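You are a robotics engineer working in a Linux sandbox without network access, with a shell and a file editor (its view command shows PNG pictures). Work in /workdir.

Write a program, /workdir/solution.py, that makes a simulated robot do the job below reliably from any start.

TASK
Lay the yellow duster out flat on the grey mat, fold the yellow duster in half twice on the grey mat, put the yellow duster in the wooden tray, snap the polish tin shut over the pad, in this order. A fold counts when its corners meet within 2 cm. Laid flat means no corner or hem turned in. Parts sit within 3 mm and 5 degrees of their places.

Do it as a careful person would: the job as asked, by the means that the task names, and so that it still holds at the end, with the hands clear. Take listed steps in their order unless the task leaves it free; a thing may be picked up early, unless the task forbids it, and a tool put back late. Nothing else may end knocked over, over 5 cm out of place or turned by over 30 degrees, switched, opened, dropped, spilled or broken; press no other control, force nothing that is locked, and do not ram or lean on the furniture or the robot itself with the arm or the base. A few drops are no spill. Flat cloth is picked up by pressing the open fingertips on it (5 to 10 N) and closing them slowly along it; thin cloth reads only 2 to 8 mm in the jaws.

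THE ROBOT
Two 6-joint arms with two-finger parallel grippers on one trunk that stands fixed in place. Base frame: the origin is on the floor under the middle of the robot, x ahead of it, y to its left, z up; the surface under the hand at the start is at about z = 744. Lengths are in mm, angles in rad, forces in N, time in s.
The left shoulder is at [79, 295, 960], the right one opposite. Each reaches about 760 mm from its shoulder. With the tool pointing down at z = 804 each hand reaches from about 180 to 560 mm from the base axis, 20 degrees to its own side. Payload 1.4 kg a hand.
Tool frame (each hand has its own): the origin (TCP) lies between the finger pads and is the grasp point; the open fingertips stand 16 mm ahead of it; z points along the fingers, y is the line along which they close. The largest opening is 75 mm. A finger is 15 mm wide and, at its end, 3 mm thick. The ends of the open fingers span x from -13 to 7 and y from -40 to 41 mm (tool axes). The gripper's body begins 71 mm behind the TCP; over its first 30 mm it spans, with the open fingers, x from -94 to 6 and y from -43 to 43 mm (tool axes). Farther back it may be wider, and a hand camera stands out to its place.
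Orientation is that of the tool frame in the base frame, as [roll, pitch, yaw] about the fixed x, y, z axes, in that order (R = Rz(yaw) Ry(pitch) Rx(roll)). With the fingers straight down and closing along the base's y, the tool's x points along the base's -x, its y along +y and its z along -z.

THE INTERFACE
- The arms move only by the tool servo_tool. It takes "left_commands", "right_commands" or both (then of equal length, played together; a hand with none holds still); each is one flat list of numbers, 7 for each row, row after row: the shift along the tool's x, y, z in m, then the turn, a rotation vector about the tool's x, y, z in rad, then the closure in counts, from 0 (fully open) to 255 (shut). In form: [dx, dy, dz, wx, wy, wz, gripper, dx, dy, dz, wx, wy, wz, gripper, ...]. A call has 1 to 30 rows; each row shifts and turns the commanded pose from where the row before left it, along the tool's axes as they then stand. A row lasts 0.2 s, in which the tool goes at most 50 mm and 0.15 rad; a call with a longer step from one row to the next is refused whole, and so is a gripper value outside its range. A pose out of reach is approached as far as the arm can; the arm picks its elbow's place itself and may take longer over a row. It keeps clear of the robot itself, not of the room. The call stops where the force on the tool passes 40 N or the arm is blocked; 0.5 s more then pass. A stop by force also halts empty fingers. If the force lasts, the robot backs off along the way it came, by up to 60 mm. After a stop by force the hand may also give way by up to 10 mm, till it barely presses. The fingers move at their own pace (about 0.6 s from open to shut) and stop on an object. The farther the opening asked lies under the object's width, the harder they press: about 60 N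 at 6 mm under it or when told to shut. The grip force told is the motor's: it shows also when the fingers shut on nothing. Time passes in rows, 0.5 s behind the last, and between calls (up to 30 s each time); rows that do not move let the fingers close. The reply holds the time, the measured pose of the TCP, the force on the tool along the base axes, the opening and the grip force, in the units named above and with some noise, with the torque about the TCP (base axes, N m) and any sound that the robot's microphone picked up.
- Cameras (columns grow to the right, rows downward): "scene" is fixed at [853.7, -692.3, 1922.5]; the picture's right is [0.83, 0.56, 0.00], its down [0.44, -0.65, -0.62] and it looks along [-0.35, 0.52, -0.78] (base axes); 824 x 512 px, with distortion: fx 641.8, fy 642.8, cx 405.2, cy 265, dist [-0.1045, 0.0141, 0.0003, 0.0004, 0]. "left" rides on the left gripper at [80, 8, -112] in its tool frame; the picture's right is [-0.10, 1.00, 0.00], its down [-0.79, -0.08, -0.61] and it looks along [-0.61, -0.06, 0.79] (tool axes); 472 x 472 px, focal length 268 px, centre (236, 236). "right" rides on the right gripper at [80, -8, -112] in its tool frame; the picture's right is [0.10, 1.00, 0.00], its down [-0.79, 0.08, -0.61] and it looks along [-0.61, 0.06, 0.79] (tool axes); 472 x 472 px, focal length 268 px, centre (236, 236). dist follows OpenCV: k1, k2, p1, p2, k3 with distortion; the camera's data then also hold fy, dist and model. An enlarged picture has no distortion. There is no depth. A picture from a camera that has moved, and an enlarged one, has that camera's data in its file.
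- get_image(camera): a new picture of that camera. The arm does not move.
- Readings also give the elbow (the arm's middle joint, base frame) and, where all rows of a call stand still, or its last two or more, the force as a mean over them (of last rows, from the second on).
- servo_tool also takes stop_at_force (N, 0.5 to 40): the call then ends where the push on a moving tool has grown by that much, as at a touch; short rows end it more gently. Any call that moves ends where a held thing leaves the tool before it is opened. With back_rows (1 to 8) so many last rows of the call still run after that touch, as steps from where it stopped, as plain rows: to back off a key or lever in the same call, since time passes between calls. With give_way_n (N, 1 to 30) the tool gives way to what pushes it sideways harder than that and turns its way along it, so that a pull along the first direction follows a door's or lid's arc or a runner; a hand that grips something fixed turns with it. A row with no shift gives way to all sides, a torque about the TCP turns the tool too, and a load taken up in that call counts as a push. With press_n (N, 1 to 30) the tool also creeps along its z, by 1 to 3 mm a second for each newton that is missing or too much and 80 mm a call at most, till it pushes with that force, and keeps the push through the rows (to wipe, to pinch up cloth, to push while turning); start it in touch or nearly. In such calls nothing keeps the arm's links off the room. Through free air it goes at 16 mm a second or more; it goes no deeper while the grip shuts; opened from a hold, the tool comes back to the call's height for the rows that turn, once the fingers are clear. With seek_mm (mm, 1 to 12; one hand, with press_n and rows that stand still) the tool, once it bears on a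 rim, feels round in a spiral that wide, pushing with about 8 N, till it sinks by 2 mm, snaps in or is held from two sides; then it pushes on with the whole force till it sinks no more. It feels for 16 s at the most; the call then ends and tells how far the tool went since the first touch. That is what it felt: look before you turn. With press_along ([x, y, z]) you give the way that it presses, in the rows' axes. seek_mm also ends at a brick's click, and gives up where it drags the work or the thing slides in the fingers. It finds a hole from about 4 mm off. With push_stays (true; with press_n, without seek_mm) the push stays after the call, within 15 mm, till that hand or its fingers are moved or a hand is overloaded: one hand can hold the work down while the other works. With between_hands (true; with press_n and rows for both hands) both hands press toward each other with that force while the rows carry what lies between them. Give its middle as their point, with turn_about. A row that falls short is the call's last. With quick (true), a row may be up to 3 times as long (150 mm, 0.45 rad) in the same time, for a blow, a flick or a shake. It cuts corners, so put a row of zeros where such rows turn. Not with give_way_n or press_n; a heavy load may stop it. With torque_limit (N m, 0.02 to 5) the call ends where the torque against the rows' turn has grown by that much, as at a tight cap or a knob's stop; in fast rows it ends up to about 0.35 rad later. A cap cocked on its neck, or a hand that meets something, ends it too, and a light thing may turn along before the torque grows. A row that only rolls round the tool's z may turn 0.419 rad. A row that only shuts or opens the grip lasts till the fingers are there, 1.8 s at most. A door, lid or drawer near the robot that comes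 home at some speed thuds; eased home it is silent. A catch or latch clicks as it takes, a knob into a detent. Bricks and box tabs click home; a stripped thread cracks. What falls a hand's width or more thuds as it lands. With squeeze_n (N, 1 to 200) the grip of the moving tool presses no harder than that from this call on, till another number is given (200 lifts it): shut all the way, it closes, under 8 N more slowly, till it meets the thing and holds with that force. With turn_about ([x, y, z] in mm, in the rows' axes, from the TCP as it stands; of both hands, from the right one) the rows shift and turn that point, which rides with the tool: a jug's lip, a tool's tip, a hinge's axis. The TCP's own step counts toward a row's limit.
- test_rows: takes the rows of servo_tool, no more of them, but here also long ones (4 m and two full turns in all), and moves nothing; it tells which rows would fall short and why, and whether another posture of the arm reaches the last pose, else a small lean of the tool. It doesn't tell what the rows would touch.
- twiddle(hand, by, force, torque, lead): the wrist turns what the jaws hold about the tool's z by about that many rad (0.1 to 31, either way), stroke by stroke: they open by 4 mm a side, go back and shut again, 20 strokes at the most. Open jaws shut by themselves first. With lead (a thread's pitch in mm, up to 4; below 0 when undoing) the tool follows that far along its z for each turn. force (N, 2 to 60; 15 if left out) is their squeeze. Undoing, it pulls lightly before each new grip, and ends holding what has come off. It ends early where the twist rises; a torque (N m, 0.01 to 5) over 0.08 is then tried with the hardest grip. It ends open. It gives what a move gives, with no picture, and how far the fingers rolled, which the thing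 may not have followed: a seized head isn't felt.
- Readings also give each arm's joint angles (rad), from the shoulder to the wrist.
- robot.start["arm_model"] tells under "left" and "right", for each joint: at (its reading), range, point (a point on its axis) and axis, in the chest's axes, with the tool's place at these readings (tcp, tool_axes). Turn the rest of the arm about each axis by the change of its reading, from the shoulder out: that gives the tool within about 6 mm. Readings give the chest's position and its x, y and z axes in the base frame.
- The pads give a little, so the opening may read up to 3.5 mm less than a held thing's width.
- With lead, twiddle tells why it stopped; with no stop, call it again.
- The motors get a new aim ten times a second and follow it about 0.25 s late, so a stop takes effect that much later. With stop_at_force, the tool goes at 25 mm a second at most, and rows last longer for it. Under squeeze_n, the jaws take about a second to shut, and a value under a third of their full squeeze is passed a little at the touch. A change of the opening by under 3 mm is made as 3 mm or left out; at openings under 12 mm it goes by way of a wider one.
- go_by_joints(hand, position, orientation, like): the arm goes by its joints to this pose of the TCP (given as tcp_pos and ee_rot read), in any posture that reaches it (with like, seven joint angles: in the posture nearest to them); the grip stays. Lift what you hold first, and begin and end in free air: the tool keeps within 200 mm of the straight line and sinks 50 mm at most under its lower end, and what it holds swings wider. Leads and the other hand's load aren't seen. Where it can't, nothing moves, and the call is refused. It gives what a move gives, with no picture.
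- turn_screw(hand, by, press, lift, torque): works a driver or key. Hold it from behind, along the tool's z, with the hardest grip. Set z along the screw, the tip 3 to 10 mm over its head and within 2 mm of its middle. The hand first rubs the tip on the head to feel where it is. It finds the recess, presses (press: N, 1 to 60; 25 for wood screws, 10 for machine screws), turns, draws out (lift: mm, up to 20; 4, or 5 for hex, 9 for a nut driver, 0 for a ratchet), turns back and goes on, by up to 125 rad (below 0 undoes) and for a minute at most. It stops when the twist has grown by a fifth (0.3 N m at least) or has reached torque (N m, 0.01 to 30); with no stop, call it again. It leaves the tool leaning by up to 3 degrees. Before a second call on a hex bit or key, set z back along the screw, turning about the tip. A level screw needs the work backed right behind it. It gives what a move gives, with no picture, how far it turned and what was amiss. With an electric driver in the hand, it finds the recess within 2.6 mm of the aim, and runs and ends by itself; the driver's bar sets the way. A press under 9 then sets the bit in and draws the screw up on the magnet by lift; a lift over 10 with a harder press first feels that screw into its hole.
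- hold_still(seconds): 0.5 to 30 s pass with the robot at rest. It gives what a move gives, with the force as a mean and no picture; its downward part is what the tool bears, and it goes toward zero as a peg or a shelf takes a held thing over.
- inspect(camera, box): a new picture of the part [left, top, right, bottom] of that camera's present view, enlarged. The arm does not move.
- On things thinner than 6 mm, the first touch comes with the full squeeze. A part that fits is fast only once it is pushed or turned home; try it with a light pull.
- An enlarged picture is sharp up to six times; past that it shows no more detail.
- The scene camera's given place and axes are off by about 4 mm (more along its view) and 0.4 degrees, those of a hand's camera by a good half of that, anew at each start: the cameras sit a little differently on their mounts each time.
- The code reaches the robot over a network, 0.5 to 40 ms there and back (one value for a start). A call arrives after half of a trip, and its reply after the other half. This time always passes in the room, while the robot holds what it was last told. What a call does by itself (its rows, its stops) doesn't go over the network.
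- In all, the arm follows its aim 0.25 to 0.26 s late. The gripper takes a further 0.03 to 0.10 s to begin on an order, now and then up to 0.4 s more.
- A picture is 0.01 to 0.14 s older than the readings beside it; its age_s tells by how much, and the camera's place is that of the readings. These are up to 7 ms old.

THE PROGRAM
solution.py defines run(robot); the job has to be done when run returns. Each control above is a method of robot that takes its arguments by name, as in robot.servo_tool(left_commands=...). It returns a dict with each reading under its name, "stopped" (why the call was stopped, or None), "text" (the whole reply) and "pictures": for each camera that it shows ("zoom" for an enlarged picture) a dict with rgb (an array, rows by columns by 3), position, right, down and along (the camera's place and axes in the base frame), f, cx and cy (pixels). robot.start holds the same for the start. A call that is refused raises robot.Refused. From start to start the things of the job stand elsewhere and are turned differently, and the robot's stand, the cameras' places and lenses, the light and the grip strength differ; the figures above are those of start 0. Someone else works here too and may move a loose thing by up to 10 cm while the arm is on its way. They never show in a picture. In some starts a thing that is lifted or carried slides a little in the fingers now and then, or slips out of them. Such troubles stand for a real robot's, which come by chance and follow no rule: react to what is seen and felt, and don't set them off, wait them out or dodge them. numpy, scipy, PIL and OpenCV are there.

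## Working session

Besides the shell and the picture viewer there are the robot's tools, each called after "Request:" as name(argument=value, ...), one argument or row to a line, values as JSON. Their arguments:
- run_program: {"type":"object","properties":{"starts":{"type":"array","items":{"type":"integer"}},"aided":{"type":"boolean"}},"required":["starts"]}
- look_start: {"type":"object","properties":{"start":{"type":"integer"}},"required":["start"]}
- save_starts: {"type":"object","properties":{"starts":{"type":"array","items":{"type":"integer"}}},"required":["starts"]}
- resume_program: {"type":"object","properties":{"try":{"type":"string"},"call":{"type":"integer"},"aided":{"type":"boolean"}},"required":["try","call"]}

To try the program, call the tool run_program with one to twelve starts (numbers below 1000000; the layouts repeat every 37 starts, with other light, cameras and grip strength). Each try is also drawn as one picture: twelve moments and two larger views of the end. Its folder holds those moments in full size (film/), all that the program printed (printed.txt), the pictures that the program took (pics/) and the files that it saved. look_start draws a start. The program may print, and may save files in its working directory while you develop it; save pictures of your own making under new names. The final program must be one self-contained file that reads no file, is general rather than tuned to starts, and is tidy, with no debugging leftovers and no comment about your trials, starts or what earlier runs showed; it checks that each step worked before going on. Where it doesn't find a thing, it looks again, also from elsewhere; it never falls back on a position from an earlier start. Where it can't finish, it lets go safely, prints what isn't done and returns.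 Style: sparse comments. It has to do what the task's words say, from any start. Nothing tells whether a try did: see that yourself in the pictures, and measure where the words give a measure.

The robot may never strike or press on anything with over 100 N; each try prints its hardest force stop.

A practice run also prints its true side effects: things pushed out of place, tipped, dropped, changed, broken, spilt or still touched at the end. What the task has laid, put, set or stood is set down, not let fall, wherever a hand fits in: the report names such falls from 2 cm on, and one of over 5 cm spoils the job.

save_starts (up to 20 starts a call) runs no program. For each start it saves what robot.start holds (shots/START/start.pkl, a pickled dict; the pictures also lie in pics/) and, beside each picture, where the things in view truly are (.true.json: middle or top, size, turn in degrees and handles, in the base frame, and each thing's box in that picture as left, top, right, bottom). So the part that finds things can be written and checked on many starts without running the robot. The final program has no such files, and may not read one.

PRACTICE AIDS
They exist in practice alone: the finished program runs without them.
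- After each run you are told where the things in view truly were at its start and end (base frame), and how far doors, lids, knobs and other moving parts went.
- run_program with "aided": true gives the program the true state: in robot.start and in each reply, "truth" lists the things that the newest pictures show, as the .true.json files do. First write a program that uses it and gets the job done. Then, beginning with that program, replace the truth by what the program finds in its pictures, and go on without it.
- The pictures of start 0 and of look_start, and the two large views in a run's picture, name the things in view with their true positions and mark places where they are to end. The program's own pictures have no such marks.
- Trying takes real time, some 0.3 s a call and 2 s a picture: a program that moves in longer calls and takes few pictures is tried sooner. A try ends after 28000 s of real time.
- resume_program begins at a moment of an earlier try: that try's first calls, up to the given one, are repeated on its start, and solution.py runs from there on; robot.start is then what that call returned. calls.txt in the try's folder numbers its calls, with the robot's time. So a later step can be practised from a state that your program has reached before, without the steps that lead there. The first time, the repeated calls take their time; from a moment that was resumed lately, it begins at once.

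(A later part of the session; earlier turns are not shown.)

```bash
cd /workdir && cat src/50_hands.py src/80_run.py
```

```text
# ---------------------------------------------------------------- pinching and carrying cloth

class Pinch:
    """Where the inner fingertip bears, the way to the outer one and the gap between them.

    The inner fingertip stays in its place as they close, unless the pinch is even.
    """

    def __init__(self, inner, out, gap, even=False, play=0.45, facing=None, thickness=0):
        self.out, self.gap, self.play, self.facing, self.thickness = out, gap, play, facing, thickness
        self.centre = inner + out * gap / 2
        self.slide = 0 if even else gap / 2


def tip_pinch(tip, other=None):
    """A corner is pinched along the hem that leads to the other point; any other tip across the rim."""
    if other is None or tip.quality < 0.55:
        return Pinch(tip.point + 38 * tip.inward, -tip.inward, 44)
    sign = 1 if across(tip.inward) @ (other - tip.point) > 0 else -1
    along, side = (toward(heading(tip.inward) + way * sign * tip.angle / 2) for way in (1, -1))
    return Pinch(tip.point + 8 * side + 32 * along, -along, 40)


def hem_pinch(corner, along, back, facing):
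    """A pinch across the hem that runs along from a corner, with both fingertips on the cloth."""
    return Pinch(corner + HEM_INSET * along + HEM_BITE * back, -back, 42, play=0.15, facing=facing)


def even_pinch(centre, out, facing=None, gap=40):
    return Pinch(centre - out * gap / 2, out, gap, even=True, facing=facing)


HEM_INSET, HEM_BITE = 10.0, 51.0


class Hands:
    """The two hands at work on cloth."""

    def __init__(self, bench):
        self.bench, self.rig = bench, bench.rig
        self.outer, self.bite = {}, {}
        self.force = variant('force', [8, 14])

    def pose_for(self, hand, pinch, near=None):
        """A pose with both fingertips on the mat, or None."""
        rig, tip = self.rig, at(pinch.centre, MAT_Z)
        square = heading(pinch.out) + np.pi / 2
        near = next(azimuth for azimuth in (near, pinch.facing, bearing(hand, tip) / 2) if azimuth is not None)

        def cost(flip, swing, tilt):
            return 1.5 * abs(swing) + abs(tilt - 0.05) + 0.5 * abs(wrap(square + flip + swing - near))

        options = itertools.product((0, np.pi), np.linspace(-pinch.play, pinch.play, 7), np.arange(-0.5, 0.66, 0.05))
        for flip, swing, tilt in sorted(options, key=lambda option: cost(*option)):
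            R = tool(square + flip + swing, tilt)
            if rig.reaches(hand, tip, R) and rig.reaches(hand, tip + 60 * UP, R, 0.02) and self.bench.clears(tip, R):
                return tip + at(toward(square + flip + swing), 0) * np.clip(40 * tilt - 3, -8, 4), R
        return None

    def poses_for(self, pinches):
        """A pose for each hand's pinch, or None if the hands cannot take them together."""
        poses = {hand: self.pose_for(hand, pinch) for hand, pinch in pinches.items()}
        return poses if all(poses.values()) and (len(poses) < 2 or clearance(poses) > 55) else None

    def hover(self, poses, height):
        self.rig.go({hand: [(tip + max(height, 130) * UP, R, OPEN), (tip + height * UP, R, OPEN)]
                     for hand, (tip, R) in poses.items()}, rest=1)

    def holds(self, hand):
        return self.rig.grip[hand] > 250 and self.rig.gap(hand) > 1.0

    def uneven(self, hand, about=np.zeros(3)):
        """From -1 to 1, which fingertip bears the load."""
        rig = self.rig
        R, force = rig.pose(hand)[1], rig.force(hand)
        torque = 1000 * rig.torque(hand) - np.cross(R @ about, force)
        return torque @ R[:, 0] / max(force[2], 6) / (rig.gap(hand) / 2 + 3)

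    def level(self, hand, force=8):
        """Rocks the hand until both fingertips bear alike."""
        last = 0
        for _ in range(5):
            R, uneven = self.rig.pose(hand)[1], self.uneven(hand)
            note('   uneven', float(uneven), 'slope', float(57.3 * R[2, 1]), 'outer', float(-self.outer[hand] * uneven), float(-57.3 * self.outer[hand] * R[2, 1]))
            if abs(uneven) < 0.5:
                return
            crossed = last * uneven < 0
            rock = np.sign(uneven) * (0.011 if crossed else 0.022)
            self.bench.press(hand, (None, R @ turn([rock, 0, 0]), None), rows=2, force=force)
            if crossed:
                return
            last = uneven

    def sloped(self, hand, R, thickness, gap):
        """R, rocked so that the outer fingertip is on the mat while the inner one is on the cloth."""
        return R @ turn([self.outer[hand] * np.clip(thickness / (gap + 3), -0.2, 0.2), 0, 0])

    def gather(self, hand, thickness):
        """Closes in steps, rocking and moving the hand so that the inner fingertip pins the layers and stays put."""
        rig = self.rig
        (start, R), wide, out, lead = rig.pose(hand), rig.gap(hand), self.outward(hand), 3.0
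        R = self.sloped(hand, R, -thickness, wide)
        for gap in (*np.linspace(wide, 13, 4)[1:], 0):
            lag = (wide - max(gap, 4)) / 2 + (rig.tip(hand) - start) @ out
            turned = self.sloped(hand, R, thickness, (gap + rig.gap(hand)) / 2)
            self.bench.press(hand, [(rig.tip(hand) - lead * out, turned, None),
                                    (rig.tip(hand) - (lead + lag) * out, None, closure(gap))], rows=2, force=self.force)
            lag = (wide - rig.gap(hand)) / 2 + (rig.tip(hand) - start) @ out
            uneven = self.uneven(hand, TIP)
            note('   gather', rig.gap(hand), 'lead', float(lead), 'lag', float(lag), 'slope', float(-57.3 * self.outer[hand] * rig.pose(hand)[1][2, 1]), 'outer', float(-self.outer[hand] * uneven))
            R = R @ turn([0.012 * np.clip(uneven - 0.2 * self.outer[hand], -1, 1), 0, 0])
            lead = np.clip(lead + 0.5 * lag, 0, 6)

    def alight(self, hand, pinch, pose):
        """Sets the open fingertips down."""
        tip, R = pose
        self.outer[hand], self.bite[hand] = np.sign(R[:2, 1] @ pinch.out), pinch.gap
        for height in (30, 6):
            self.rig.move({hand: (tip + height * UP, self.sloped(hand, R, pinch.thickness, pinch.gap), closure(pinch.gap))}, step=30)
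        self.bench.touch(hand, self.force if pinch.thickness else 8)

    def nip(self, hand, pinch, pose):
        """Presses the open fingertips on the cloth and closes them along it."""
        rig = self.rig
        tip, R = pose
        self.alight(hand, pinch, pose)
        err = rig.tip(hand) - tip #dev
        self.level(hand, self.force if pinch.thickness else 8)
        if pinch.thickness:
            self.gather(hand, pinch.thickness)
        else:
            self.bench.press(hand, (rig.tip(hand) - self.outward(hand) * pinch.slide, None, SHUT), rows=7)
        for _ in range(2):
            if rig.grip[hand] < SHUT:
                self.bench.press(hand, (None, None, SHUT), rows=3)
        if rig.grip[hand] < SHUT or rig.gap(hand) > 4:
            rig.move({hand: (None, None, SHUT)})
        note('NIP', hand, '=>', rig.gap(hand), 'at', tip[:2], 'err', err, 'att', attitude(hand, tip, R) * 57.3)
        return self.holds(hand)

    def grasp(self, hand, aim):
        """From the hover, pinches where aim(attempt) sees fit, until the cloth is caught."""
        rig = self.rig
        hover = rig.pose(hand)
        for attempt in range(3):
            pinch = aim(attempt)
            pose = self.pose_for(hand, pinch, attitude(hand, *hover)[2])
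            if pose is None:
                break
            if self.nip(hand, pinch, pose):
                return
            rig.move({hand: [(rig.tip(hand) + 20 * UP, None, None), (*hover, OPEN)]}, rest=1)
        raise Setback('the fingers do not catch the duster')

    def lift(self, hands, height):
        self.rig.go({hand: (at(self.rig.tip(hand), MAT_Z + height), None, None) for hand in hands})
        self.confirm(hands)

    def confirm(self, hands):
        if not all(map(self.holds, hands)):
            raise Setback('the duster slipped out of the fingers')

    def span(self):
        return norm(self.rig.tip(LEFT) - self.rig.tip(RIGHT))

    def stretch(self, most, step=26):
        """Draws the hands apart until the cloth is taut; tells their distance."""
        rig = self.rig
        for _ in range(16):
            self.confirm(HANDS)
            apart = unit(rig.tip(RIGHT) - rig.tip(LEFT))
            pull = (rig.force(LEFT) - rig.force(RIGHT)) @ apart / 2
            if pull > 3 or self.span() > most:
                break
            size = step if pull < 1.5 else step / 2
            rig.move({hand: (rig.tip(hand) + share * size * apart, None, None)
                      for hand, share in zip(HANDS, (-0.35, 0.65))})
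        note('stretch', self.span(), float(pull))
        return self.span() - min(3 * max(pull, 0), 14)

    def carry(self, stance, stops, **options):
        """Takes the hands through (x, y, height) in the work frame; stance holds each one's (offset, R)."""
        work = self.bench.work
        self.rig.go({hand: [(at(work.world(vec(x, y) + offset), MAT_Z + height), R, None) for x, y, height in stops]
                     for hand, (offset, R) in stance.items()}, **options)
        self.confirm(stance)

    def outward(self, hand):
        return at(unit(self.rig.pose(hand)[1][:2, 1]), 0) * self.outer[hand]

    def withdraw(self, hands):
        rig = self.rig
        rig.move({hand: (rig.tip(hand) - 80 * rig.pose(hand)[1][:, 2], None, None) for hand in hands})

    def let_go(self, hands, gap=36, shift=0):
        """Opens just above the table; with a shift, the outer fingertip gives way to the cloth."""
        rig = self.rig
        rig.move({hand: (rig.tip(hand) + shift * self.outward(hand), None, closure(gap)) for hand in hands}, rows=3)
        self.withdraw(hands)

    def smooth_out(self):
        """Opens while pressing, so that the outer fingertips draw the pinched ridge flat."""
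        rig = self.rig
        for hand in HANDS:
            self.bench.touch(hand, 6)
        rig.move({hand: (rig.tip(hand) + (self.bite[hand] / 2 + 12) * self.outward(hand), None, closure(self.bite[hand] + 4))
                  for hand in HANDS}, rows=7, press_n=6)
        self.withdraw(HANDS)

    def smooth(self, hand, point, out, slack):
        """Sets the fingertips on both sides of a pleat by the rim and spreads them."""
        rig = self.rig
        pinch = Pinch(point - 48 * out, out, 40, play=0.3)
        pose = self.pose_for(hand, pinch)
        if pose:
            self.hover({hand: pose}, 60)
            self.alight(hand, pinch, pose)
            self.level(hand)
            self.bench.press(hand, (rig.tip(hand) + slack / 2 * self.outward(hand), None, closure(40 + slack)), rows=6)
            rig.move({hand: (rig.tip(hand) + 90 * UP, None, None)})

    def prodding(self, hand, point, azimuths):
        """The steepest way for the shut fingers to touch the point, or None."""
        tip = at(point, MAT_Z)
        ways = [self.rig.leaned(hand, tip, tool(azimuth)) for azimuth in azimuths]
        return next((R for R in ways if self.rig.reaches(hand, tip, R) and self.bench.clears(tip, R)), None)

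    def pat(self, hand, point, out, R):
        """Combs a curled corner outward and presses it down."""
        rig = self.rig
        start = point - 52 * out
        rig.go({hand: [(at(start, MAT_Z + height), R, closure(2)) for height in (50, 14)]}, step=30)
        level = self.bench.touch(hand, 5)
        rig.settle({hand: (at(start, level + 7), R, None)})
        rig.move({hand: (at(point - 22 * out, level + 6), R, None)}, step=12)
        note('   comb', rig.tip(hand) - at(point, level), rig.force(hand))
        rig.move({hand: (at(point + 3 * out, level + 5), R, None)}, step=12)
        note('   comb', rig.tip(hand) - at(point, level), rig.force(hand))
        rig.move({hand: [(rig.tip(hand) + 20 * UP, R, None), (at(point - 10 * out, level + 20), R, None), (at(point - 10 * out, level + 8), R, None)]})
        self.bench.touch(hand, 8)
        self.bench.press(hand, (rig.tip(hand) + at(8 * out, 0), None, None), rows=2)
        rig.move({hand: [(rig.tip(hand) + height * UP, None, None) for height in (15, 90)]})

    def give_back(self):
        """Lowers whatever cloth is still held onto the mat, and lets go."""
        rig = self.rig
        holding = [hand for hand in HANDS if self.holds(hand)]
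        for hand in set(HANDS) - set(holding):
            rig.move({hand: (None, None, closure(max(rig.gap(hand), 30)))})
            self.bench.park([hand])
        if holding:
            middle = np.mean([rig.tip(hand) for hand in holding], axis=0)
            place = at(self.bench.mat.world(np.clip(self.bench.mat.local(middle), -60, 60)), middle[2])
            place[0] = np.clip(place[0], 380, 520)
            if middle[2] < MAT_Z + 25:
                place = middle
            over = {hand: rig.tip(hand) + place - middle for hand in holding}
            rig.move({hand: [(tip, None, None), (at(tip, MAT_Z + 12), None, None)] for hand, tip in over.items()})
            self.let_go(holding)


# ---------------------------------------------------------------- the job

def tried(times, step, recover):
    """Runs a step until it works."""
    for left in reversed(range(times)):
        try:
            return step()
        except Setback as setback:
            note('SETBACK', setback)
            recover()
            if not left:
                raise


class Job:
    STEPS = ('laying the duster out', 'folding it', 'putting it in the tray', 'putting the pad in the tin',
             'snapping the tin shut')

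    def __init__(self, robot):
        self.bench, self.done = Bench(robot), 0

    def get_ready(self):
        self.bench.find_mat()
        self.bench.calibrate()

    def do_duster(self):
        duster = Duster(self.bench)

        def whole():
            self.done = 0
            outline = duster.spread(ROUNDS)
            self.done = 1
            outline = duster.fold_twice(duster.fold_once(outline))
            self.done = 2
            duster.stow(outline)
            self.done = 3

        tried(TIMES, whole, duster.hands.give_back)

    def do_tin(self):
        tin = Tin(self.bench)
        self.bench.park([RIGHT])
        for step in (tin.put_pad, tin.put_lid):
            tried(5, step, tin.give_back)
            self.done += 1


def run(robot):
    job = Job(robot)
    try:
        tried(2, job.get_ready, job.bench.park)
        job.do_duster()
        job.do_tin()
        print('Done.')
    except (Setback, robot.Refused) as trouble:
        print(f'Not done: {", ".join(Job.STEPS[job.done:])} ({trouble}).')
    with contextlib.suppress(Setback, robot.Refused):
        job.bench.park()
```

```bash
cd /workdir && sed -n 1,270p src/60_duster.py
```

```text
# ---------------------------------------------------------------- the duster

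NEAR_EDGE, RIGHT_EDGE, FAR_EDGE, LEFT_EDGE = range(4)
TRAY_SIDE, TRAY_INSIDE, TRAY_RIM = 240.0, 226.0, 770.0
SIDEWAYS = {LEFT: 1, RIGHT: -1}
FACING = {LEFT: -np.pi / 2, RIGHT: None}


class Duster:
    """Spreading, folding and stowing the duster. Places are in the work frame, which is square with the mat."""

    def __init__(self, bench):
        self.bench, self.rig, self.hands = bench, bench.rig, Hands(bench)
        self.mat_x, self.mat_y = bench.work.local(bench.mat.origin)
        self.near = self.mat_x - MAT_HALF[0]
        self.front = np.clip(290, self.near + 12, self.near + 110)
        self.middle = np.clip(0, self.mat_y - 58, self.mat_y + 58)
        self.chance = np.random.default_rng(0)

    def look(self, *cameras, besides=()):
        bench = self.bench
        views = [bench.scene_view() if camera == SCENE else bench.sighted(camera) for camera in cameras]
        outline = Outline(bench.mat, [*besides, *views])
        show(self.bench, outline)
        return outline

    def survey(self, x=150):
        spots = {hand: self.bench.work.world((self.front + x, self.middle + 110 * side)) for hand, side in SIDEWAYS.items()}
        self.rig.go({hand: self.bench.overlook(hand, spot) for hand, spot in spots.items()}, rest=1)
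        outline = self.look(SCENE, *HANDS)
        if outline.sure.mean() < 0.97 and outline.area > 0.9 * SIDE ** 2:
            hidden = outline.rim[~outline.sure]
            spots = {hand: max(hidden, key=lambda point: side * point[1]) for hand, side in SIDEWAYS.items()}
            hand = min(HANDS, key=lambda hand: norm(spots[hand] - ARM_BASE[hand][:2]))
            self.bench.park(set(HANDS) - {hand})
            self.rig.go({hand: self.bench.overlook(hand, (spots[hand] + outline.centre) / 2 - [70, 0])}, rest=1)
            outline = self.look(SCENE, hand, besides=outline.views)
        return outline

    def approach(self, poses, outline, height=70):
        """Hovers over the poses and makes sure that the duster still lies as it did."""
        if not poses:
            raise Setback('the duster is out of reach')
        self.hands.hover(poses, height)
        close = self.look(SCENE, *poses)
        if close.strayed(outline) > 12:
            raise Setback('the duster has been moved')
        return close

    def corners_seen(self, camera, *guesses):
        """These corners as the camera sees them now."""
        points = [tip.point for tip in self.look(camera).tips() if tip.angle < 2.1]
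        return [min(points + [guess], key=lambda point: 18 if point is guess else norm(point - guess)) for guess in guesses]

    def stance(self, span, y):
        """The hands side by side, each turned as the line between them is, as far as its wrist allows."""
        rig, work = self.rig, self.bench.work
        turned = wrap(work.yaw + np.pi / 2 - heading(rig.tip(LEFT) - rig.tip(RIGHT)))
        stance = {}
        for hand, side in SIDEWAYS.items():
            ahead = bearing(hand, work.world((380, y + side * span / 2)))
            azimuth = np.clip(attitude(hand, *rig.pose(hand))[2] + turned, max(ahead, 0) - 1.6, min(ahead, 0) + 1.6)
            stance[hand] = vec(0, side * span / 2), tool(azimuth)
        return stance

    def square_stance(self, span):
        """The hands side by side, closing across the line between them."""
        rig, yaw = self.rig, self.bench.work.yaw
        return {hand: (vec(0, side * span / 2), tool(yaw + np.pi / 2 * np.sign(wrap(attitude(hand, *rig.pose(hand))[2] - yaw))))
                for hand, side in SIDEWAYS.items()}

    # spreading

    def spread(self, rounds):
        """Hangs the duster from its nearest tips and trails it over the mat until a whole hem shows, then lays it out."""
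        lays, spans = 0, [0]
        for count in range(rounds):
            try:
                outline = self.survey()
                if lays:
                    outline = self.tidy(outline)
                    if self.lies_flat(outline):
                        return outline
                note('SURVEY', *flatness(self, outline))
                tips = [tip for tip in outline.tips() if self.bench.on_mat(tip.point + 15 * tip.inward, (4, 6))]
                hem = self.near_hem(outline, tips) if lays < 2 else None
                lays = lays + 1 if hem else 0
                if hem:
                    self.lay_out(hem, outline)
                    continue
                pair = self.choose_pair(outline, tips, 0.03 * min(max(count - 4, 0), 8), 1.75 if spans[-1] or not count else 0)
                spans.append(norm(pair[LEFT][0].point - pair[RIGHT][0].point) if pair else 0)
                if len(spans) > 3 and np.ptp(spans[-3:]) < 40 and max(spans[-3:]) < SIDE - 20:
                    spans[-1] = 0
                if spans[-1]:
                    self.trail(pair, outline)
                else:
                    self.fetch(outline, tips, high=count > 0)
            except Setback as setback:
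                note('SETBACK', setback)
                self.hands.give_back()
        raise Setback('the duster does not lie flat')

    def lies_flat(self, outline):
        shape = Rectangle(outline, self.bench.work)
        return shape.dent < 13 and shape.misfit(SIDE, SIDE) < 12 and self.bench.on_mat(shape.corners, -4)

    def tidy(self, outline):
        """Pats down the far corners of a duster that is nearly flat, and smooths its near hem."""
        for attempt in range(4):
            shape = Rectangle(outline, self.bench.work)
            if outline.area < 0.9 * SIDE ** 2 or shape.dent > 36:
                break
            note('SURVEY', *flatness(self, outline))
            middle, along = shape.middle(FAR_EDGE)
            side, depth = Frame(middle, heading(along)).local(outline.rim).T
            slack = np.where((depth > 270) & (abs(side) < 160) & outline.sure, SIDE - depth, 0)
            curled = {hand: index for hand, index in zip(HANDS, (3, 2))
                      if not attempt or attempt < 2 and outline.distance(shape.corners[index]) > 9}
            if slack.max() < 9 and not curled:
                break
            for hand, index in curled.items():
                self.pat_corner(hand, shape.corners[index], shape.inward(index))
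            if slack.max() >= 9:
                point = outline.rim[slack.argmax()]
                hand = LEFT if point[1] > -60 else RIGHT
                note('SMOOTH', hand, float(slack.max()), point)
                self.bench.park(set(HANDS) - {hand})
                self.hands.smooth(hand, point, across(along), min(slack.max() + 8, 34))
            outline = self.survey()
        return outline

    def pat_corner(self, hand, corner, inward):
        out, ahead = -unit(inward.sum(0)), bearing(hand, corner)
        R = self.hands.prodding(hand, corner, (ahead, ahead + SIDEWAYS[hand] * np.pi / 2))
        note('PAT', hand, corner, R is not None and np.degrees(attitude(hand, corner, R)))
        if R is not None:
            self.rig.go({hand: [(at(corner - 45 * out, MAT_Z + height), R, closure(2)) for height in (150, 70)]}, rest=1)
            self.hands.pat(hand, self.look(hand).corner(corner, inward), out, R)
            peek(self.rig, hand, 'patted', at(corner, 750), half=60)
            self.bench.park([hand])

    def near_hem(self, outline, tips):
        """Each hand's corner, if a whole hem lies straight on the near side."""
        work = self.bench.work
        for left, right in itertools.permutations([tip for tip in tips if tip.angle < 2.2], 2):
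            line = right.point - left.point
            hem = Frame(left.point, heading(line))
            along, back = hem.local(outline.rim).T
            front = (along > 20) & (along < norm(line) - 20) & (back < 60)
            if abs(norm(line) - SIDE + 10) < 26 and hem.y @ work.x > 0.8 and front.any() and abs(back[front]).max() < 24:
                sides = along[(back > 30) & (back < 70)]
                if len(sides) and abs(sides.min()) < 24 and abs(sides.max() - norm(line)) < 24:
                    return {hand: outline.corner(tip.point, np.array([side * hem.x, hem.y]))
                            for tip, (hand, side) in zip((left, right), SIDEWAYS.items())}
        return None

    def lay_out(self, corners, outline):
        """Flings the duster out by its near corners and draws it onto the mat."""
        hands, front, y = self.hands, self.front, self.middle
        note('LAY out')
        hem = Frame(corners[LEFT], heading(corners[RIGHT] - corners[LEFT]))
        self.approach(hands.poses_for({hand: hem_pinch(corners[hand], side * hem.x, hem.y, FACING[hand])
                                       for hand, side in SIDEWAYS.items()}), outline)
        for hand, side in SIDEWAYS.items():
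            edges = np.array([side * hem.x, hem.y])
            hands.grasp(hand, lambda _: hem_pinch(self.look(hand).corner(corners[hand], edges), *edges, FACING[hand]))
        hands.lift(HANDS, 60)
        stance = self.square_stance(SIDE - 2 * HEM_INSET + 13)
        hands.carry(stance, [(500, y, 365)], rest=3)
        snap(self, 'taut')
        fling = ((590, 370), (675, 370), (715, 355), (680, 285), (600, 195), (front + 190, 130))
        hands.carry(stance, [(x, y, height) for x, height in fling], quick=True)
        hands.carry(stance, [(front + HEM_BITE + x, y, height) for x, height in ((26, 50), (-4, 22), (8, 6))], step=40)
        hands.smooth_out()

    def choose_pair(self, outline, tips, whim, least):
        """The two tips that most likely are neighbouring corners and that the hands can take together."""
        ahead = outline.rim @ self.bench.work.x

        def worth(tip):
            x = tip.point @ self.bench.work.x
            return tip.quality + min(ahead.max() - x, 220) / 400 + 0.3 * (x < ahead.min() + 25) * (tip.angle < 2.3)

        def merit(left, right):
            return (worth(left) + worth(right) + 0.7 * (left.link(right) + right.link(left))
                    + np.interp(norm(left.point - right.point), (170, 340, 420), (0, 0.3, -0.2)) + self.chance.normal(0, whim))

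        def uncrossed(left, right):
            forward, aside = left.point - right.point
            return np.hypot(forward, aside) > 170 and aside > (60 if forward < 0 else -0.15 * forward)

        pairs = [(merit(*pair), *pair) for pair in itertools.permutations(tips, 2) if uncrossed(*pair)]
        for score, left, right in sorted(pairs, key=lambda pair: -pair[0])[:20]:
            for others in ((right.point, left.point), (None, None)):
                choice = dict(zip(HANDS, zip((left, right), others)))
                if score > least and self.hands.poses_for({hand: tip_pinch(*aim) for hand, aim in choice.items()}):
                    note('LAY pair', round(score, 2), left.point, right.point, 'q', float(left.quality), float(right.quality), 'links', float(left.link(right)), float(right.link(left)), others[0] is not None)
                    return choice
        return None

    def take_tips(self, choice, outline):
        """Pinches each hand's (tip, other point) where a close look shows it."""
        close = self.approach(self.hands.poses_for({hand: tip_pinch(*aim) for hand, aim in choice.items()}), outline)
        for hand, (tip, other) in choice.items():
            def aim(attempt):
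                tips = (self.look(SCENE, hand) if attempt else close).tips()
                seen = min(tips + [tip], key=lambda found: norm(found.point - tip.point) + 25 * (found is tip))
                seen.quality = tip.quality
                pinch = tip_pinch(seen, other if attempt < 2 else None)
                return pinch if self.hands.pose_for(hand, pinch) else tip_pinch(tip, other)

            self.hands.grasp(hand, aim)
        self.hands.lift(choice, 70)

    def trail(self, choice, outline):
        """Hangs the duster from two tips and draws it away over the mat, so that its free corners lie nearest."""
        hands = self.hands
        self.take_tips(choice, outline)
        span = hands.span()
        y = min(self.middle, self.mat_y + 215 - span / 2)
        hands.carry(self.stance(span - 5, y), [(480, y, 380)])
        span = hands.stretch(430)
        snap(self, 'taut')
        y, hem = min(self.middle, self.mat_y + 205 - span / 2), max(self.front + 20, 335)
        stance, stops = self.stance(span, y), np.array([(-75, 385), (-60, 335), (100, 215), (275, 135), (285, 14)])
        hands.carry(stance, [(hem + x, y, height) for x, height in stops])
        ahead, aside = self.bench.work.local(self.look(SCENE, *HANDS).rim).T
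        length, over = hem + 285 - ahead.min(), aside[ahead < ahead.min() + 120].max() - self.mat_y - MAT_HALF[1]
        note('TRAILED', float(length), float(over))
        if length < 210 or over > 0:
            stops = np.maximum(np.vstack([(240, 330), stops]) * np.clip(length + 70, 180, 350) / 350, [-60, 14])
            hands.carry(stance, [(hem + x, y - np.clip(over + 30, 0, 100), height) for x, height in stops])
        hands.let_go(HANDS)

    def fetch(self, outline, tips, high):
        """Draws the duster across the mat by one tip, to where both hands can get at it."""
        rig, hands, work = self.rig, self.hands, self.bench.work
        goal = work.world((max(self.front, 330) + 130, self.middle - 20))
        way = unit(goal - outline.centre) if norm(goal - outline.centre) > 40 else -work.y
        aims = [(hand, tip) for tip in tips or outline.tips() for hand in HANDS if hands.pose_for(hand, tip_pinch(tip))]
        if not aims:
            raise Setback('the duster is out of reach')
        if high:
            hand, tip = max(aims, key=lambda aim: aim[1].quality + 0.2 * (aim[0] == RIGHT) - aim[1].point[0] / 500
                            + self.chance.normal(0, 0.1))
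        else:
            hand, tip = max(aims, key=lambda aim: aim[1].point @ way + 60 * ((aim[0] == RIGHT) == (way[1] < 0)))
        note('FETCH', hand, high, tip.point)
        self.bench.park(set(HANDS) - {hand})
        self.take_tips({hand: (tip, None)}, outline)
        if high:
            x, side = max(self.front + 50, 350), -SIDEWAYS[hand]
            stops = [(x + 60, 0, 400), (x, 150, 400), (x + 50, -40, 200), (x + 130, -190, 70), (x + 140, -200, 12)]
            hands.carry({hand: (vec(0, 0), tool(0))}, [(x, self.mat_y + side * y, height) for x, y, height in stops])
        else:
            end = self.bench.mat.local(rig.tip(hand)[:2] + goal - outline.centre + 80 * way)
            end = self.bench.mat.world(np.clip(end, -190, 190))
            end[0] = np.clip(end[0], 340, 580)
            rig.go({hand: [(at(end, MAT_Z + height), None, None) for height in (70, 12)]})
        hands.let_go([hand])

    # folding

    def fold_once(self, outline):
        """Lifts the duster by the middles of its sides and trails both halves away from the crease."""
        hands, work = self.hands, self.bench.work
        flat = Rectangle(outline, work)
        note('FLAT', *flatness(self, outline))
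        self.flat = true('yellow duster') #dev
```

```bash
cd /workdir && sed -n 271,520p src/60_duster.py
```

```text
        sides = {LEFT: flat.corners[[0, 3]], RIGHT: flat.corners[[1, 2]]}

        def pinch(hand, near, far):
            out = unit(near - far)
            return even_pinch((near + far) / 2 + SIDEWAYS[hand] * 12 * across(out), out, FACING[hand])

        self.approach(hands.poses_for({hand: pinch(hand, *sides[hand]) for hand in HANDS}), outline, 140)
        for hand in HANDS:
            hands.grasp(hand, lambda _: pinch(hand, *self.corners_seen(hand, *sides[hand])))
        hands.lift(HANDS, 200)
        stance = self.square_stance(SIDE - 2 * 12 + 5)
        crease, y = max(self.near + 16, 300), np.clip(-205, self.mat_y - 62, self.mat_y + 62)
        hands.carry(stance, [(crease + 280, y, 200)], rest=3)
        snap(self, 'half')
        stops = [(265, 160), (205, 130), (60, 40), (30, 16), (16, 7)]
        hands.carry(stance, [(crease + x, y, height) for x, height in stops], step=36)
        hands.let_go(HANDS, 30, 14)
        outline = self.survey(crease + 85 - self.front)
        strip = Rectangle(outline, work)
        note('STRIP', 'lengths', strip.lengths, 'dent', float(strip.dent), 'flat was', flat.lengths, measure())
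        if strip.dent > 14 or abs(strip.lengths - [flat.width, flat.depth / 2] * 2).max() > 14:
            fault('the first fold is not neat')
        return outline

    def fold_twice(self, outline):
        """Takes the strip's left corners, draws it toward them and lays them on its right corners."""
        rig, hands, work = self.rig, self.hands, self.bench.work
        strip = Rectangle(outline, work)
        frame = Frame((0, 0), strip.yaw)

        bite = 29
        layers(self.flat)

        def pinch(hand, corner):
            if hand == LEFT:
                return Pinch(corner + frame.world((18, -23)), toward(strip.yaw + 2.21), 41, play=0.2, facing=strip.yaw - 2.5, thickness=3)
            return Pinch(corner + frame.world((-17, -bite)), toward(strip.yaw + 1.72), bite + 10, play=0.05, facing=strip.yaw + 0.15, thickness=3)

        def take(hand, index):
            hands.grasp(hand, lambda _: pinch(hand, self.look(SCENE, hand).corner(strip.corners[index], strip.inward(index))))

        def held(*attitudes):
            return {hand: from_attitude(vec(*work.world((x, y)), work.yaw + azimuth)) for hand, (x, y, azimuth) in zip(HANDS, attitudes)}

        def carry(tips, attitudes, stops):
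            hands.carry({hand: (work.local(tips[hand]), attitudes[hand]) for hand in tips}, stops, step=36, rest=2)

        raised, low = held((-0.5, -0.56, -2.3), (0.9, -0.15, 0.3)), held((-0.45, -0.4, -2.75), (0.9, -0.1, 0.15))
        rig.go({RIGHT: (at(work.world(work.local(strip.centre) + [0, -150]), MAT_Z + 260), tool(work.yaw), None)})
        self.approach(hands.poses_for({LEFT: pinch(LEFT, strip.corners[0])}), outline, 75)
        take(LEFT, 0)
        rig.go({LEFT: (rig.tip(LEFT) + 10 * UP, raised[LEFT], None)})
        self.approach(hands.poses_for({RIGHT: pinch(RIGHT, strip.corners[3])}), outline, 75)
        for attempt in range(3):
            take(RIGHT, 3)
            peek(rig, RIGHT, 'nip')
            tips = {hand: rig.tip(hand)[:2] for hand in HANDS}
            if self.peels_both(frame):
                break
        else:
            raise Setback('the fingers do not catch both layers')
        note('CLEAR', clearance({hand: rig.pose(hand) for hand in HANDS}))
        drag = min(self.mat_y + 240, 30) - work.local(strip.centre)[1]
        tips[LEFT] = tips[LEFT] + 10 * frame.y
        carry(tips, raised, [(0, -70, 90), (0, drag / 2 - 85, 220), (0, drag - 133, 220), (0, drag - 150, 165)])
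        note('CLEAR', clearance({hand: rig.pose(hand) for hand in HANDS}))
        ends, frame = self.look(SCENE).right_end(strip.yaw, strip.depth)
        note('ENDS guessed', (strip.corners[[1, 2]] + drag * work.y).ravel(), 'seen', np.ravel(ends), 57.3 * (frame.yaw - strip.yaw), measure())
        tips = {hand: end + frame.world(inset) for hand, end, inset in zip(HANDS, ends, ((14, 24), (-23, bite - 1)))}
        carry(tips, low, [(0, 125, 115), (0, 75, 60)])
        shift = self.look(RIGHT).corner(ends[1], np.array([-frame.x, frame.y])) - ends[1]
        note('ENDS shift', shift, measure())
        tips = {hand: tip + shift for hand, tip in tips.items()}
        carry(tips, low, [(0, 45, 26), (0, 0, 15)])
        rig.settle({hand: (at(tips[hand], MAT_Z + 14), None, None) for hand in HANDS})
        peek(rig, RIGHT, 'laid', half=130)
        rig.move({LEFT: [(rig.tip(LEFT) - at(10 * frame.y, -2), None, closure(22)), (rig.tip(LEFT) - at(30 * frame.y, -8), None, None)]}, rows=3)
        hands.withdraw([LEFT])
        hem = np.mean(ends, 0) + shift
        self.pin(ends[1] + shift + frame.world((-45, strip.width / 2)), frame)
        rig.move({RIGHT: [(rig.tip(RIGHT) + 3 * UP, None, closure(16)), (rig.tip(RIGHT) - at(40 * frame.y, -5), None, None)]}, rows=3)
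        self.iron(ends[1] + shift, frame)
        self.bench.park([LEFT])
        self.trim(RIGHT, Frame(ends[1] + shift, frame.yaw))
        self.bench.park([RIGHT])
        rig.go({LEFT: self.bench.overlook(LEFT, hem + 90 * work.y, 360)}, rest=1)
        outline = self.look(LEFT)
        pack = Rectangle(outline, work)
        note('PACK', 'lengths', pack.lengths, 'dent', float(pack.dent), 'strip was', strip.lengths, measure())
        closeup(self, outline)
        if pack.dent > 16 or abs(pack.lengths - [strip.width / 2, strip.depth] * 2).max() > 16:
            fault('the second fold is not neat')
        return outline

    def peels_both(self, frame):
        """Peels the held end back; if a layer stays on the mat, the right hand puts its corner down again."""
        rig, hands = self.rig, self.hands
        tips = {hand: rig.tip(hand)[:2] for hand in HANDS}

        def lead(*stops):
            rig.go({hand: [(at(tip + y * frame.y, MAT_Z + height), None, None) for y, height in stops]
                    for hand, tip in tips.items()}, step=30, rest=1)

        lead((-22, 28), (-65, 50))
        view = rig.look(RIGHT)
        bared = Grid(Frame(rig.tip(RIGHT)[:2] + frame.world((-12, 66)), frame.yaw), 36, 2).level(MAT_Z + 2)
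        left = np.nanmean(view.sample(view.yellow(), bared))
        marked(view, bared, f'peel {left:.2f}')
        if left < 0.06 and hands.holds(RIGHT):
            return True
        lead((-20, 32), (5, 18), (3, 8))
        hands.let_go([RIGHT], 30, 14)
        return False

    def pin(self, crease, frame):
        """Presses the left hand's fingertips on the folded duster just inside its crease."""
        rig, R = self.rig, tool(frame.yaw)
        rig.go({LEFT: [(at(rig.tip(LEFT), MAT_Z + 100), None, closure(2)), (at(crease, MAT_Z + 90), R, None)]}, rest=1)
        along, beyond = Frame(crease, frame.yaw).local(self.look(LEFT).rim).T
        edge = beyond[(abs(along) < 25) & (abs(beyond) < 25)]
        note('PIN', float(np.median(edge)) if len(edge) else None, clearance({hand: rig.pose(hand) for hand in HANDS}))
        spot = crease + frame.y * ((np.median(edge) if len(edge) else 0) - 15)
        rig.go({LEFT: [(at(spot, MAT_Z + height), R, None) for height in (50, 18)]}, step=30)
        self.bench.touch(LEFT)
        self.bench.press(LEFT, force=22, push_stays=True)

    def iron(self, corner, frame):
        """Strokes the corners of the pinned duster flat."""
        rig, bench = self.rig, self.bench
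        R, start = from_attitude(vec(*frame.world((0.4, -0.2)), frame.yaw + 0.1)), at(corner + frame.world((-13, 55)), MAT_Z)
        rig.go({RIGHT: [(rig.tip(RIGHT) + 40 * UP, None, None), (start + 55 * UP, R, closure(4)), (start + 16 * UP, R, None)]}, step=30)
        note('CLEAR', clearance({hand: rig.pose(hand) for hand in HANDS}))
        bench.touch(RIGHT, 4)
        pin = rig.tip(LEFT) #dev
        bench.press(RIGHT, (rig.tip(RIGHT) - at(80 * frame.y, 0), None, None), rows=10, force=4)
        note('IRON', rig.tip(RIGHT) - start, rig.force(RIGHT), rig.force(LEFT), rig.tip(LEFT) - pin)
        rig.go({RIGHT: (rig.tip(RIGHT) + 60 * UP, None, None)})
        rig.go({LEFT: [(rig.tip(LEFT) + height * UP, None, None) for height in (14, 90)]}, step=14)

    def glimpse(self, hand, corner):
        """A close view of a corner, from as far outside its edges as the arm allows."""
        rig, target = self.rig, at(corner.origin, MAT_Z + 6)
        for azimuth, aside, tilt in itertools.product(np.arange(2.1, -0.5, -0.15), (0, 0.35, 0.7), (0.4, 0.25, 0.55)):
            R, sight = tool(corner.yaw + azimuth - aside, tilt), tool(corner.yaw + azimuth, 0.62)[:, 2]
            tip = target + sight * 190 / sight[2] - R @ (EYE - TIP)
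            if rig.fits(hand, tip, R):
                break
        else:
            raise Setback('the arm cannot look there')
        rig.go({hand: [(at(rig.tip(hand), max(rig.tip(hand)[2], tip[2])), None, None), (tip, R, OPEN)]}, rest=1)
        view = self.bench.sighted(hand)
        around = [at(corner.world(spot), MAT_Z + 6) for spot in itertools.product((-85, 35), (-35, 85))]
        pixels = np.clip(view.project(around), 0, view.rgb.shape[0])
        note('GLIMPSE', hand, float(azimuth), aside, tilt)
        return [view, rig.look(hand, [*pixels.min(0), *pixels.max(0)]), rig.zoom_on(around)]

    def trim(self, hand, corner):
        rig, bench = self.rig, self.bench
        for attempt in range(3):
            views = self.glimpse(hand, corner)
            keeps(self, hand, views, corner)
            L = layers()
            off = corner.local(L[3]) - corner.local(L[:2].mean(0))
            note('TRIM', hand, attempt, *(L[1:] - L[0]).round().astype(int).tolist(), measure())
            if attempt == 2 or norm(off) < 5 or off[1] < 0 and norm(off) < 10:
                break
            start = L[3, :2] + corner.world((-40, 35)) - corner.origin
            R = self.hands.prodding(hand, start, (corner.yaw, corner.yaw + 1, corner.yaw - 1))
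            rig.go({hand: [(at(start, MAT_Z + height), R, closure(4)) for height in (80, 30)]}, step=30)
            force = variant('nudge', [2, 5])
            bench.touch(hand, force)
            first = rig.tip(hand)
            goal = first - at(corner.world(off) - corner.origin, 0)
            for _ in range(3):
                bench.press(hand, (at(goal, rig.tip(hand)[2]), None, None), rows=4, force=force)
                note('   nudge', off, rig.tip(hand) - first, rig.force(hand))
                if norm((rig.tip(hand) - goal)[:2]) < 2.5:
                    break
            rig.go({hand: [(rig.tip(hand) + height * UP, None, None) for height in (14, 70)]}, step=20)

    # stowing

    def find_tray(self):
        bench, rig = self.bench, self.rig
        for spot in ((0, 400), (-60, 330), (40, 470)):
            rig.go({LEFT: bench.overlook(LEFT, bench.mat.world(spot), 440)}, rest=1)
            tray = self.tray_in([bench.sighted(LEFT), bench.scene_view()])
            if tray:
                return tray
        raise Setback('the wooden tray is not in sight')

    def tray_in(self, views):
        """The tray's frame, or None."""
        try:
            outline = Outline(Frame(self.bench.mat.world((0, 300)), self.bench.mat.yaw), views, View.wooden, TRAY_RIM - 3, 3)
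        except Setback:
            return None
        shape = Rectangle(outline, self.bench.work)
        note('TRAY', shape.centre, shape.lengths, float(shape.dent), true('wooden tray'))
        return Frame(shape.centre, shape.yaw) if shape.misfit(TRAY_SIDE, TRAY_SIDE) < 25 else None

    def stow(self, outline):
        """Takes the folded duster by its crease and trails it over the tray's rim."""
        rig, hands, bench = self.rig, self.hands, self.bench
        pack = Rectangle(outline, bench.work)
        tray = self.find_tray()
        middle, along = pack.middle(LEFT_EDGE)
        bite = 22
        pinch = Pinch(middle + bite * across(along), -across(along), bite + 11, thickness=5)
        self.approach(hands.poses_for({LEFT: pinch}), outline)
        hands.grasp(LEFT, lambda _: pinch)
        hands.lift([LEFT], 50)
        tray = self.tray_in([bench.scene_view()]) or tray
        stops = [(-165, 55), (-120, 75), (-70, 72), (-10, 48), (35, 28), (106 - bite, 13)]
        rig.go({LEFT: [(at(tray.world((0, y)), MAT_Z + height), tool(tray.yaw), None) for y, height in stops]}, step=30)
        hands.confirm([LEFT])
        hands.let_go([LEFT], 30, 8)
        rig.go({LEFT: bench.overlook(LEFT, tray.origin, 380)}, rest=1)
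        outline = self.look(LEFT)
        tray = self.tray_in(outline.views) or tray
        pack = Rectangle(outline, tray)
        note('STOWED', 'lengths', pack.lengths, 'dent', float(pack.dent), 'reach', tray.local(outline.rim).min(0), tray.local(outline.rim).max(0), measure())
        self.trim(LEFT, Frame(pack.corners[2], pack.yaw))
        if AGAIN.pop():
            self.retrieve(outline)
            raise Setback('again')

    def retrieve(self, outline):
        """Lifts the duster out of the tray by its top layer and trails it onto the mat."""
        hands, work = self.hands, self.bench.work
        pinch = even_pinch(outline.centre - 30 * work.x, work.y)
        self.approach(hands.poses_for({LEFT: pinch}), outline, 90)
        hands.grasp(LEFT, lambda _: pinch)
        x, y = work.local(pinch.centre)
        near = max(self.front, 330) + 110
        stops = [(x, y, 60), (x, y - 30, 200), (near, y - 90, 400), (near, self.mat_y + 130, 400), (near, self.mat_y + 90, 200),
                 (near, self.mat_y + 10, 70), (near, self.mat_y, 14)]
        hands.carry({LEFT: (vec(0, 0), tool(work.yaw))}, stops)
        hands.let_go([LEFT])
```

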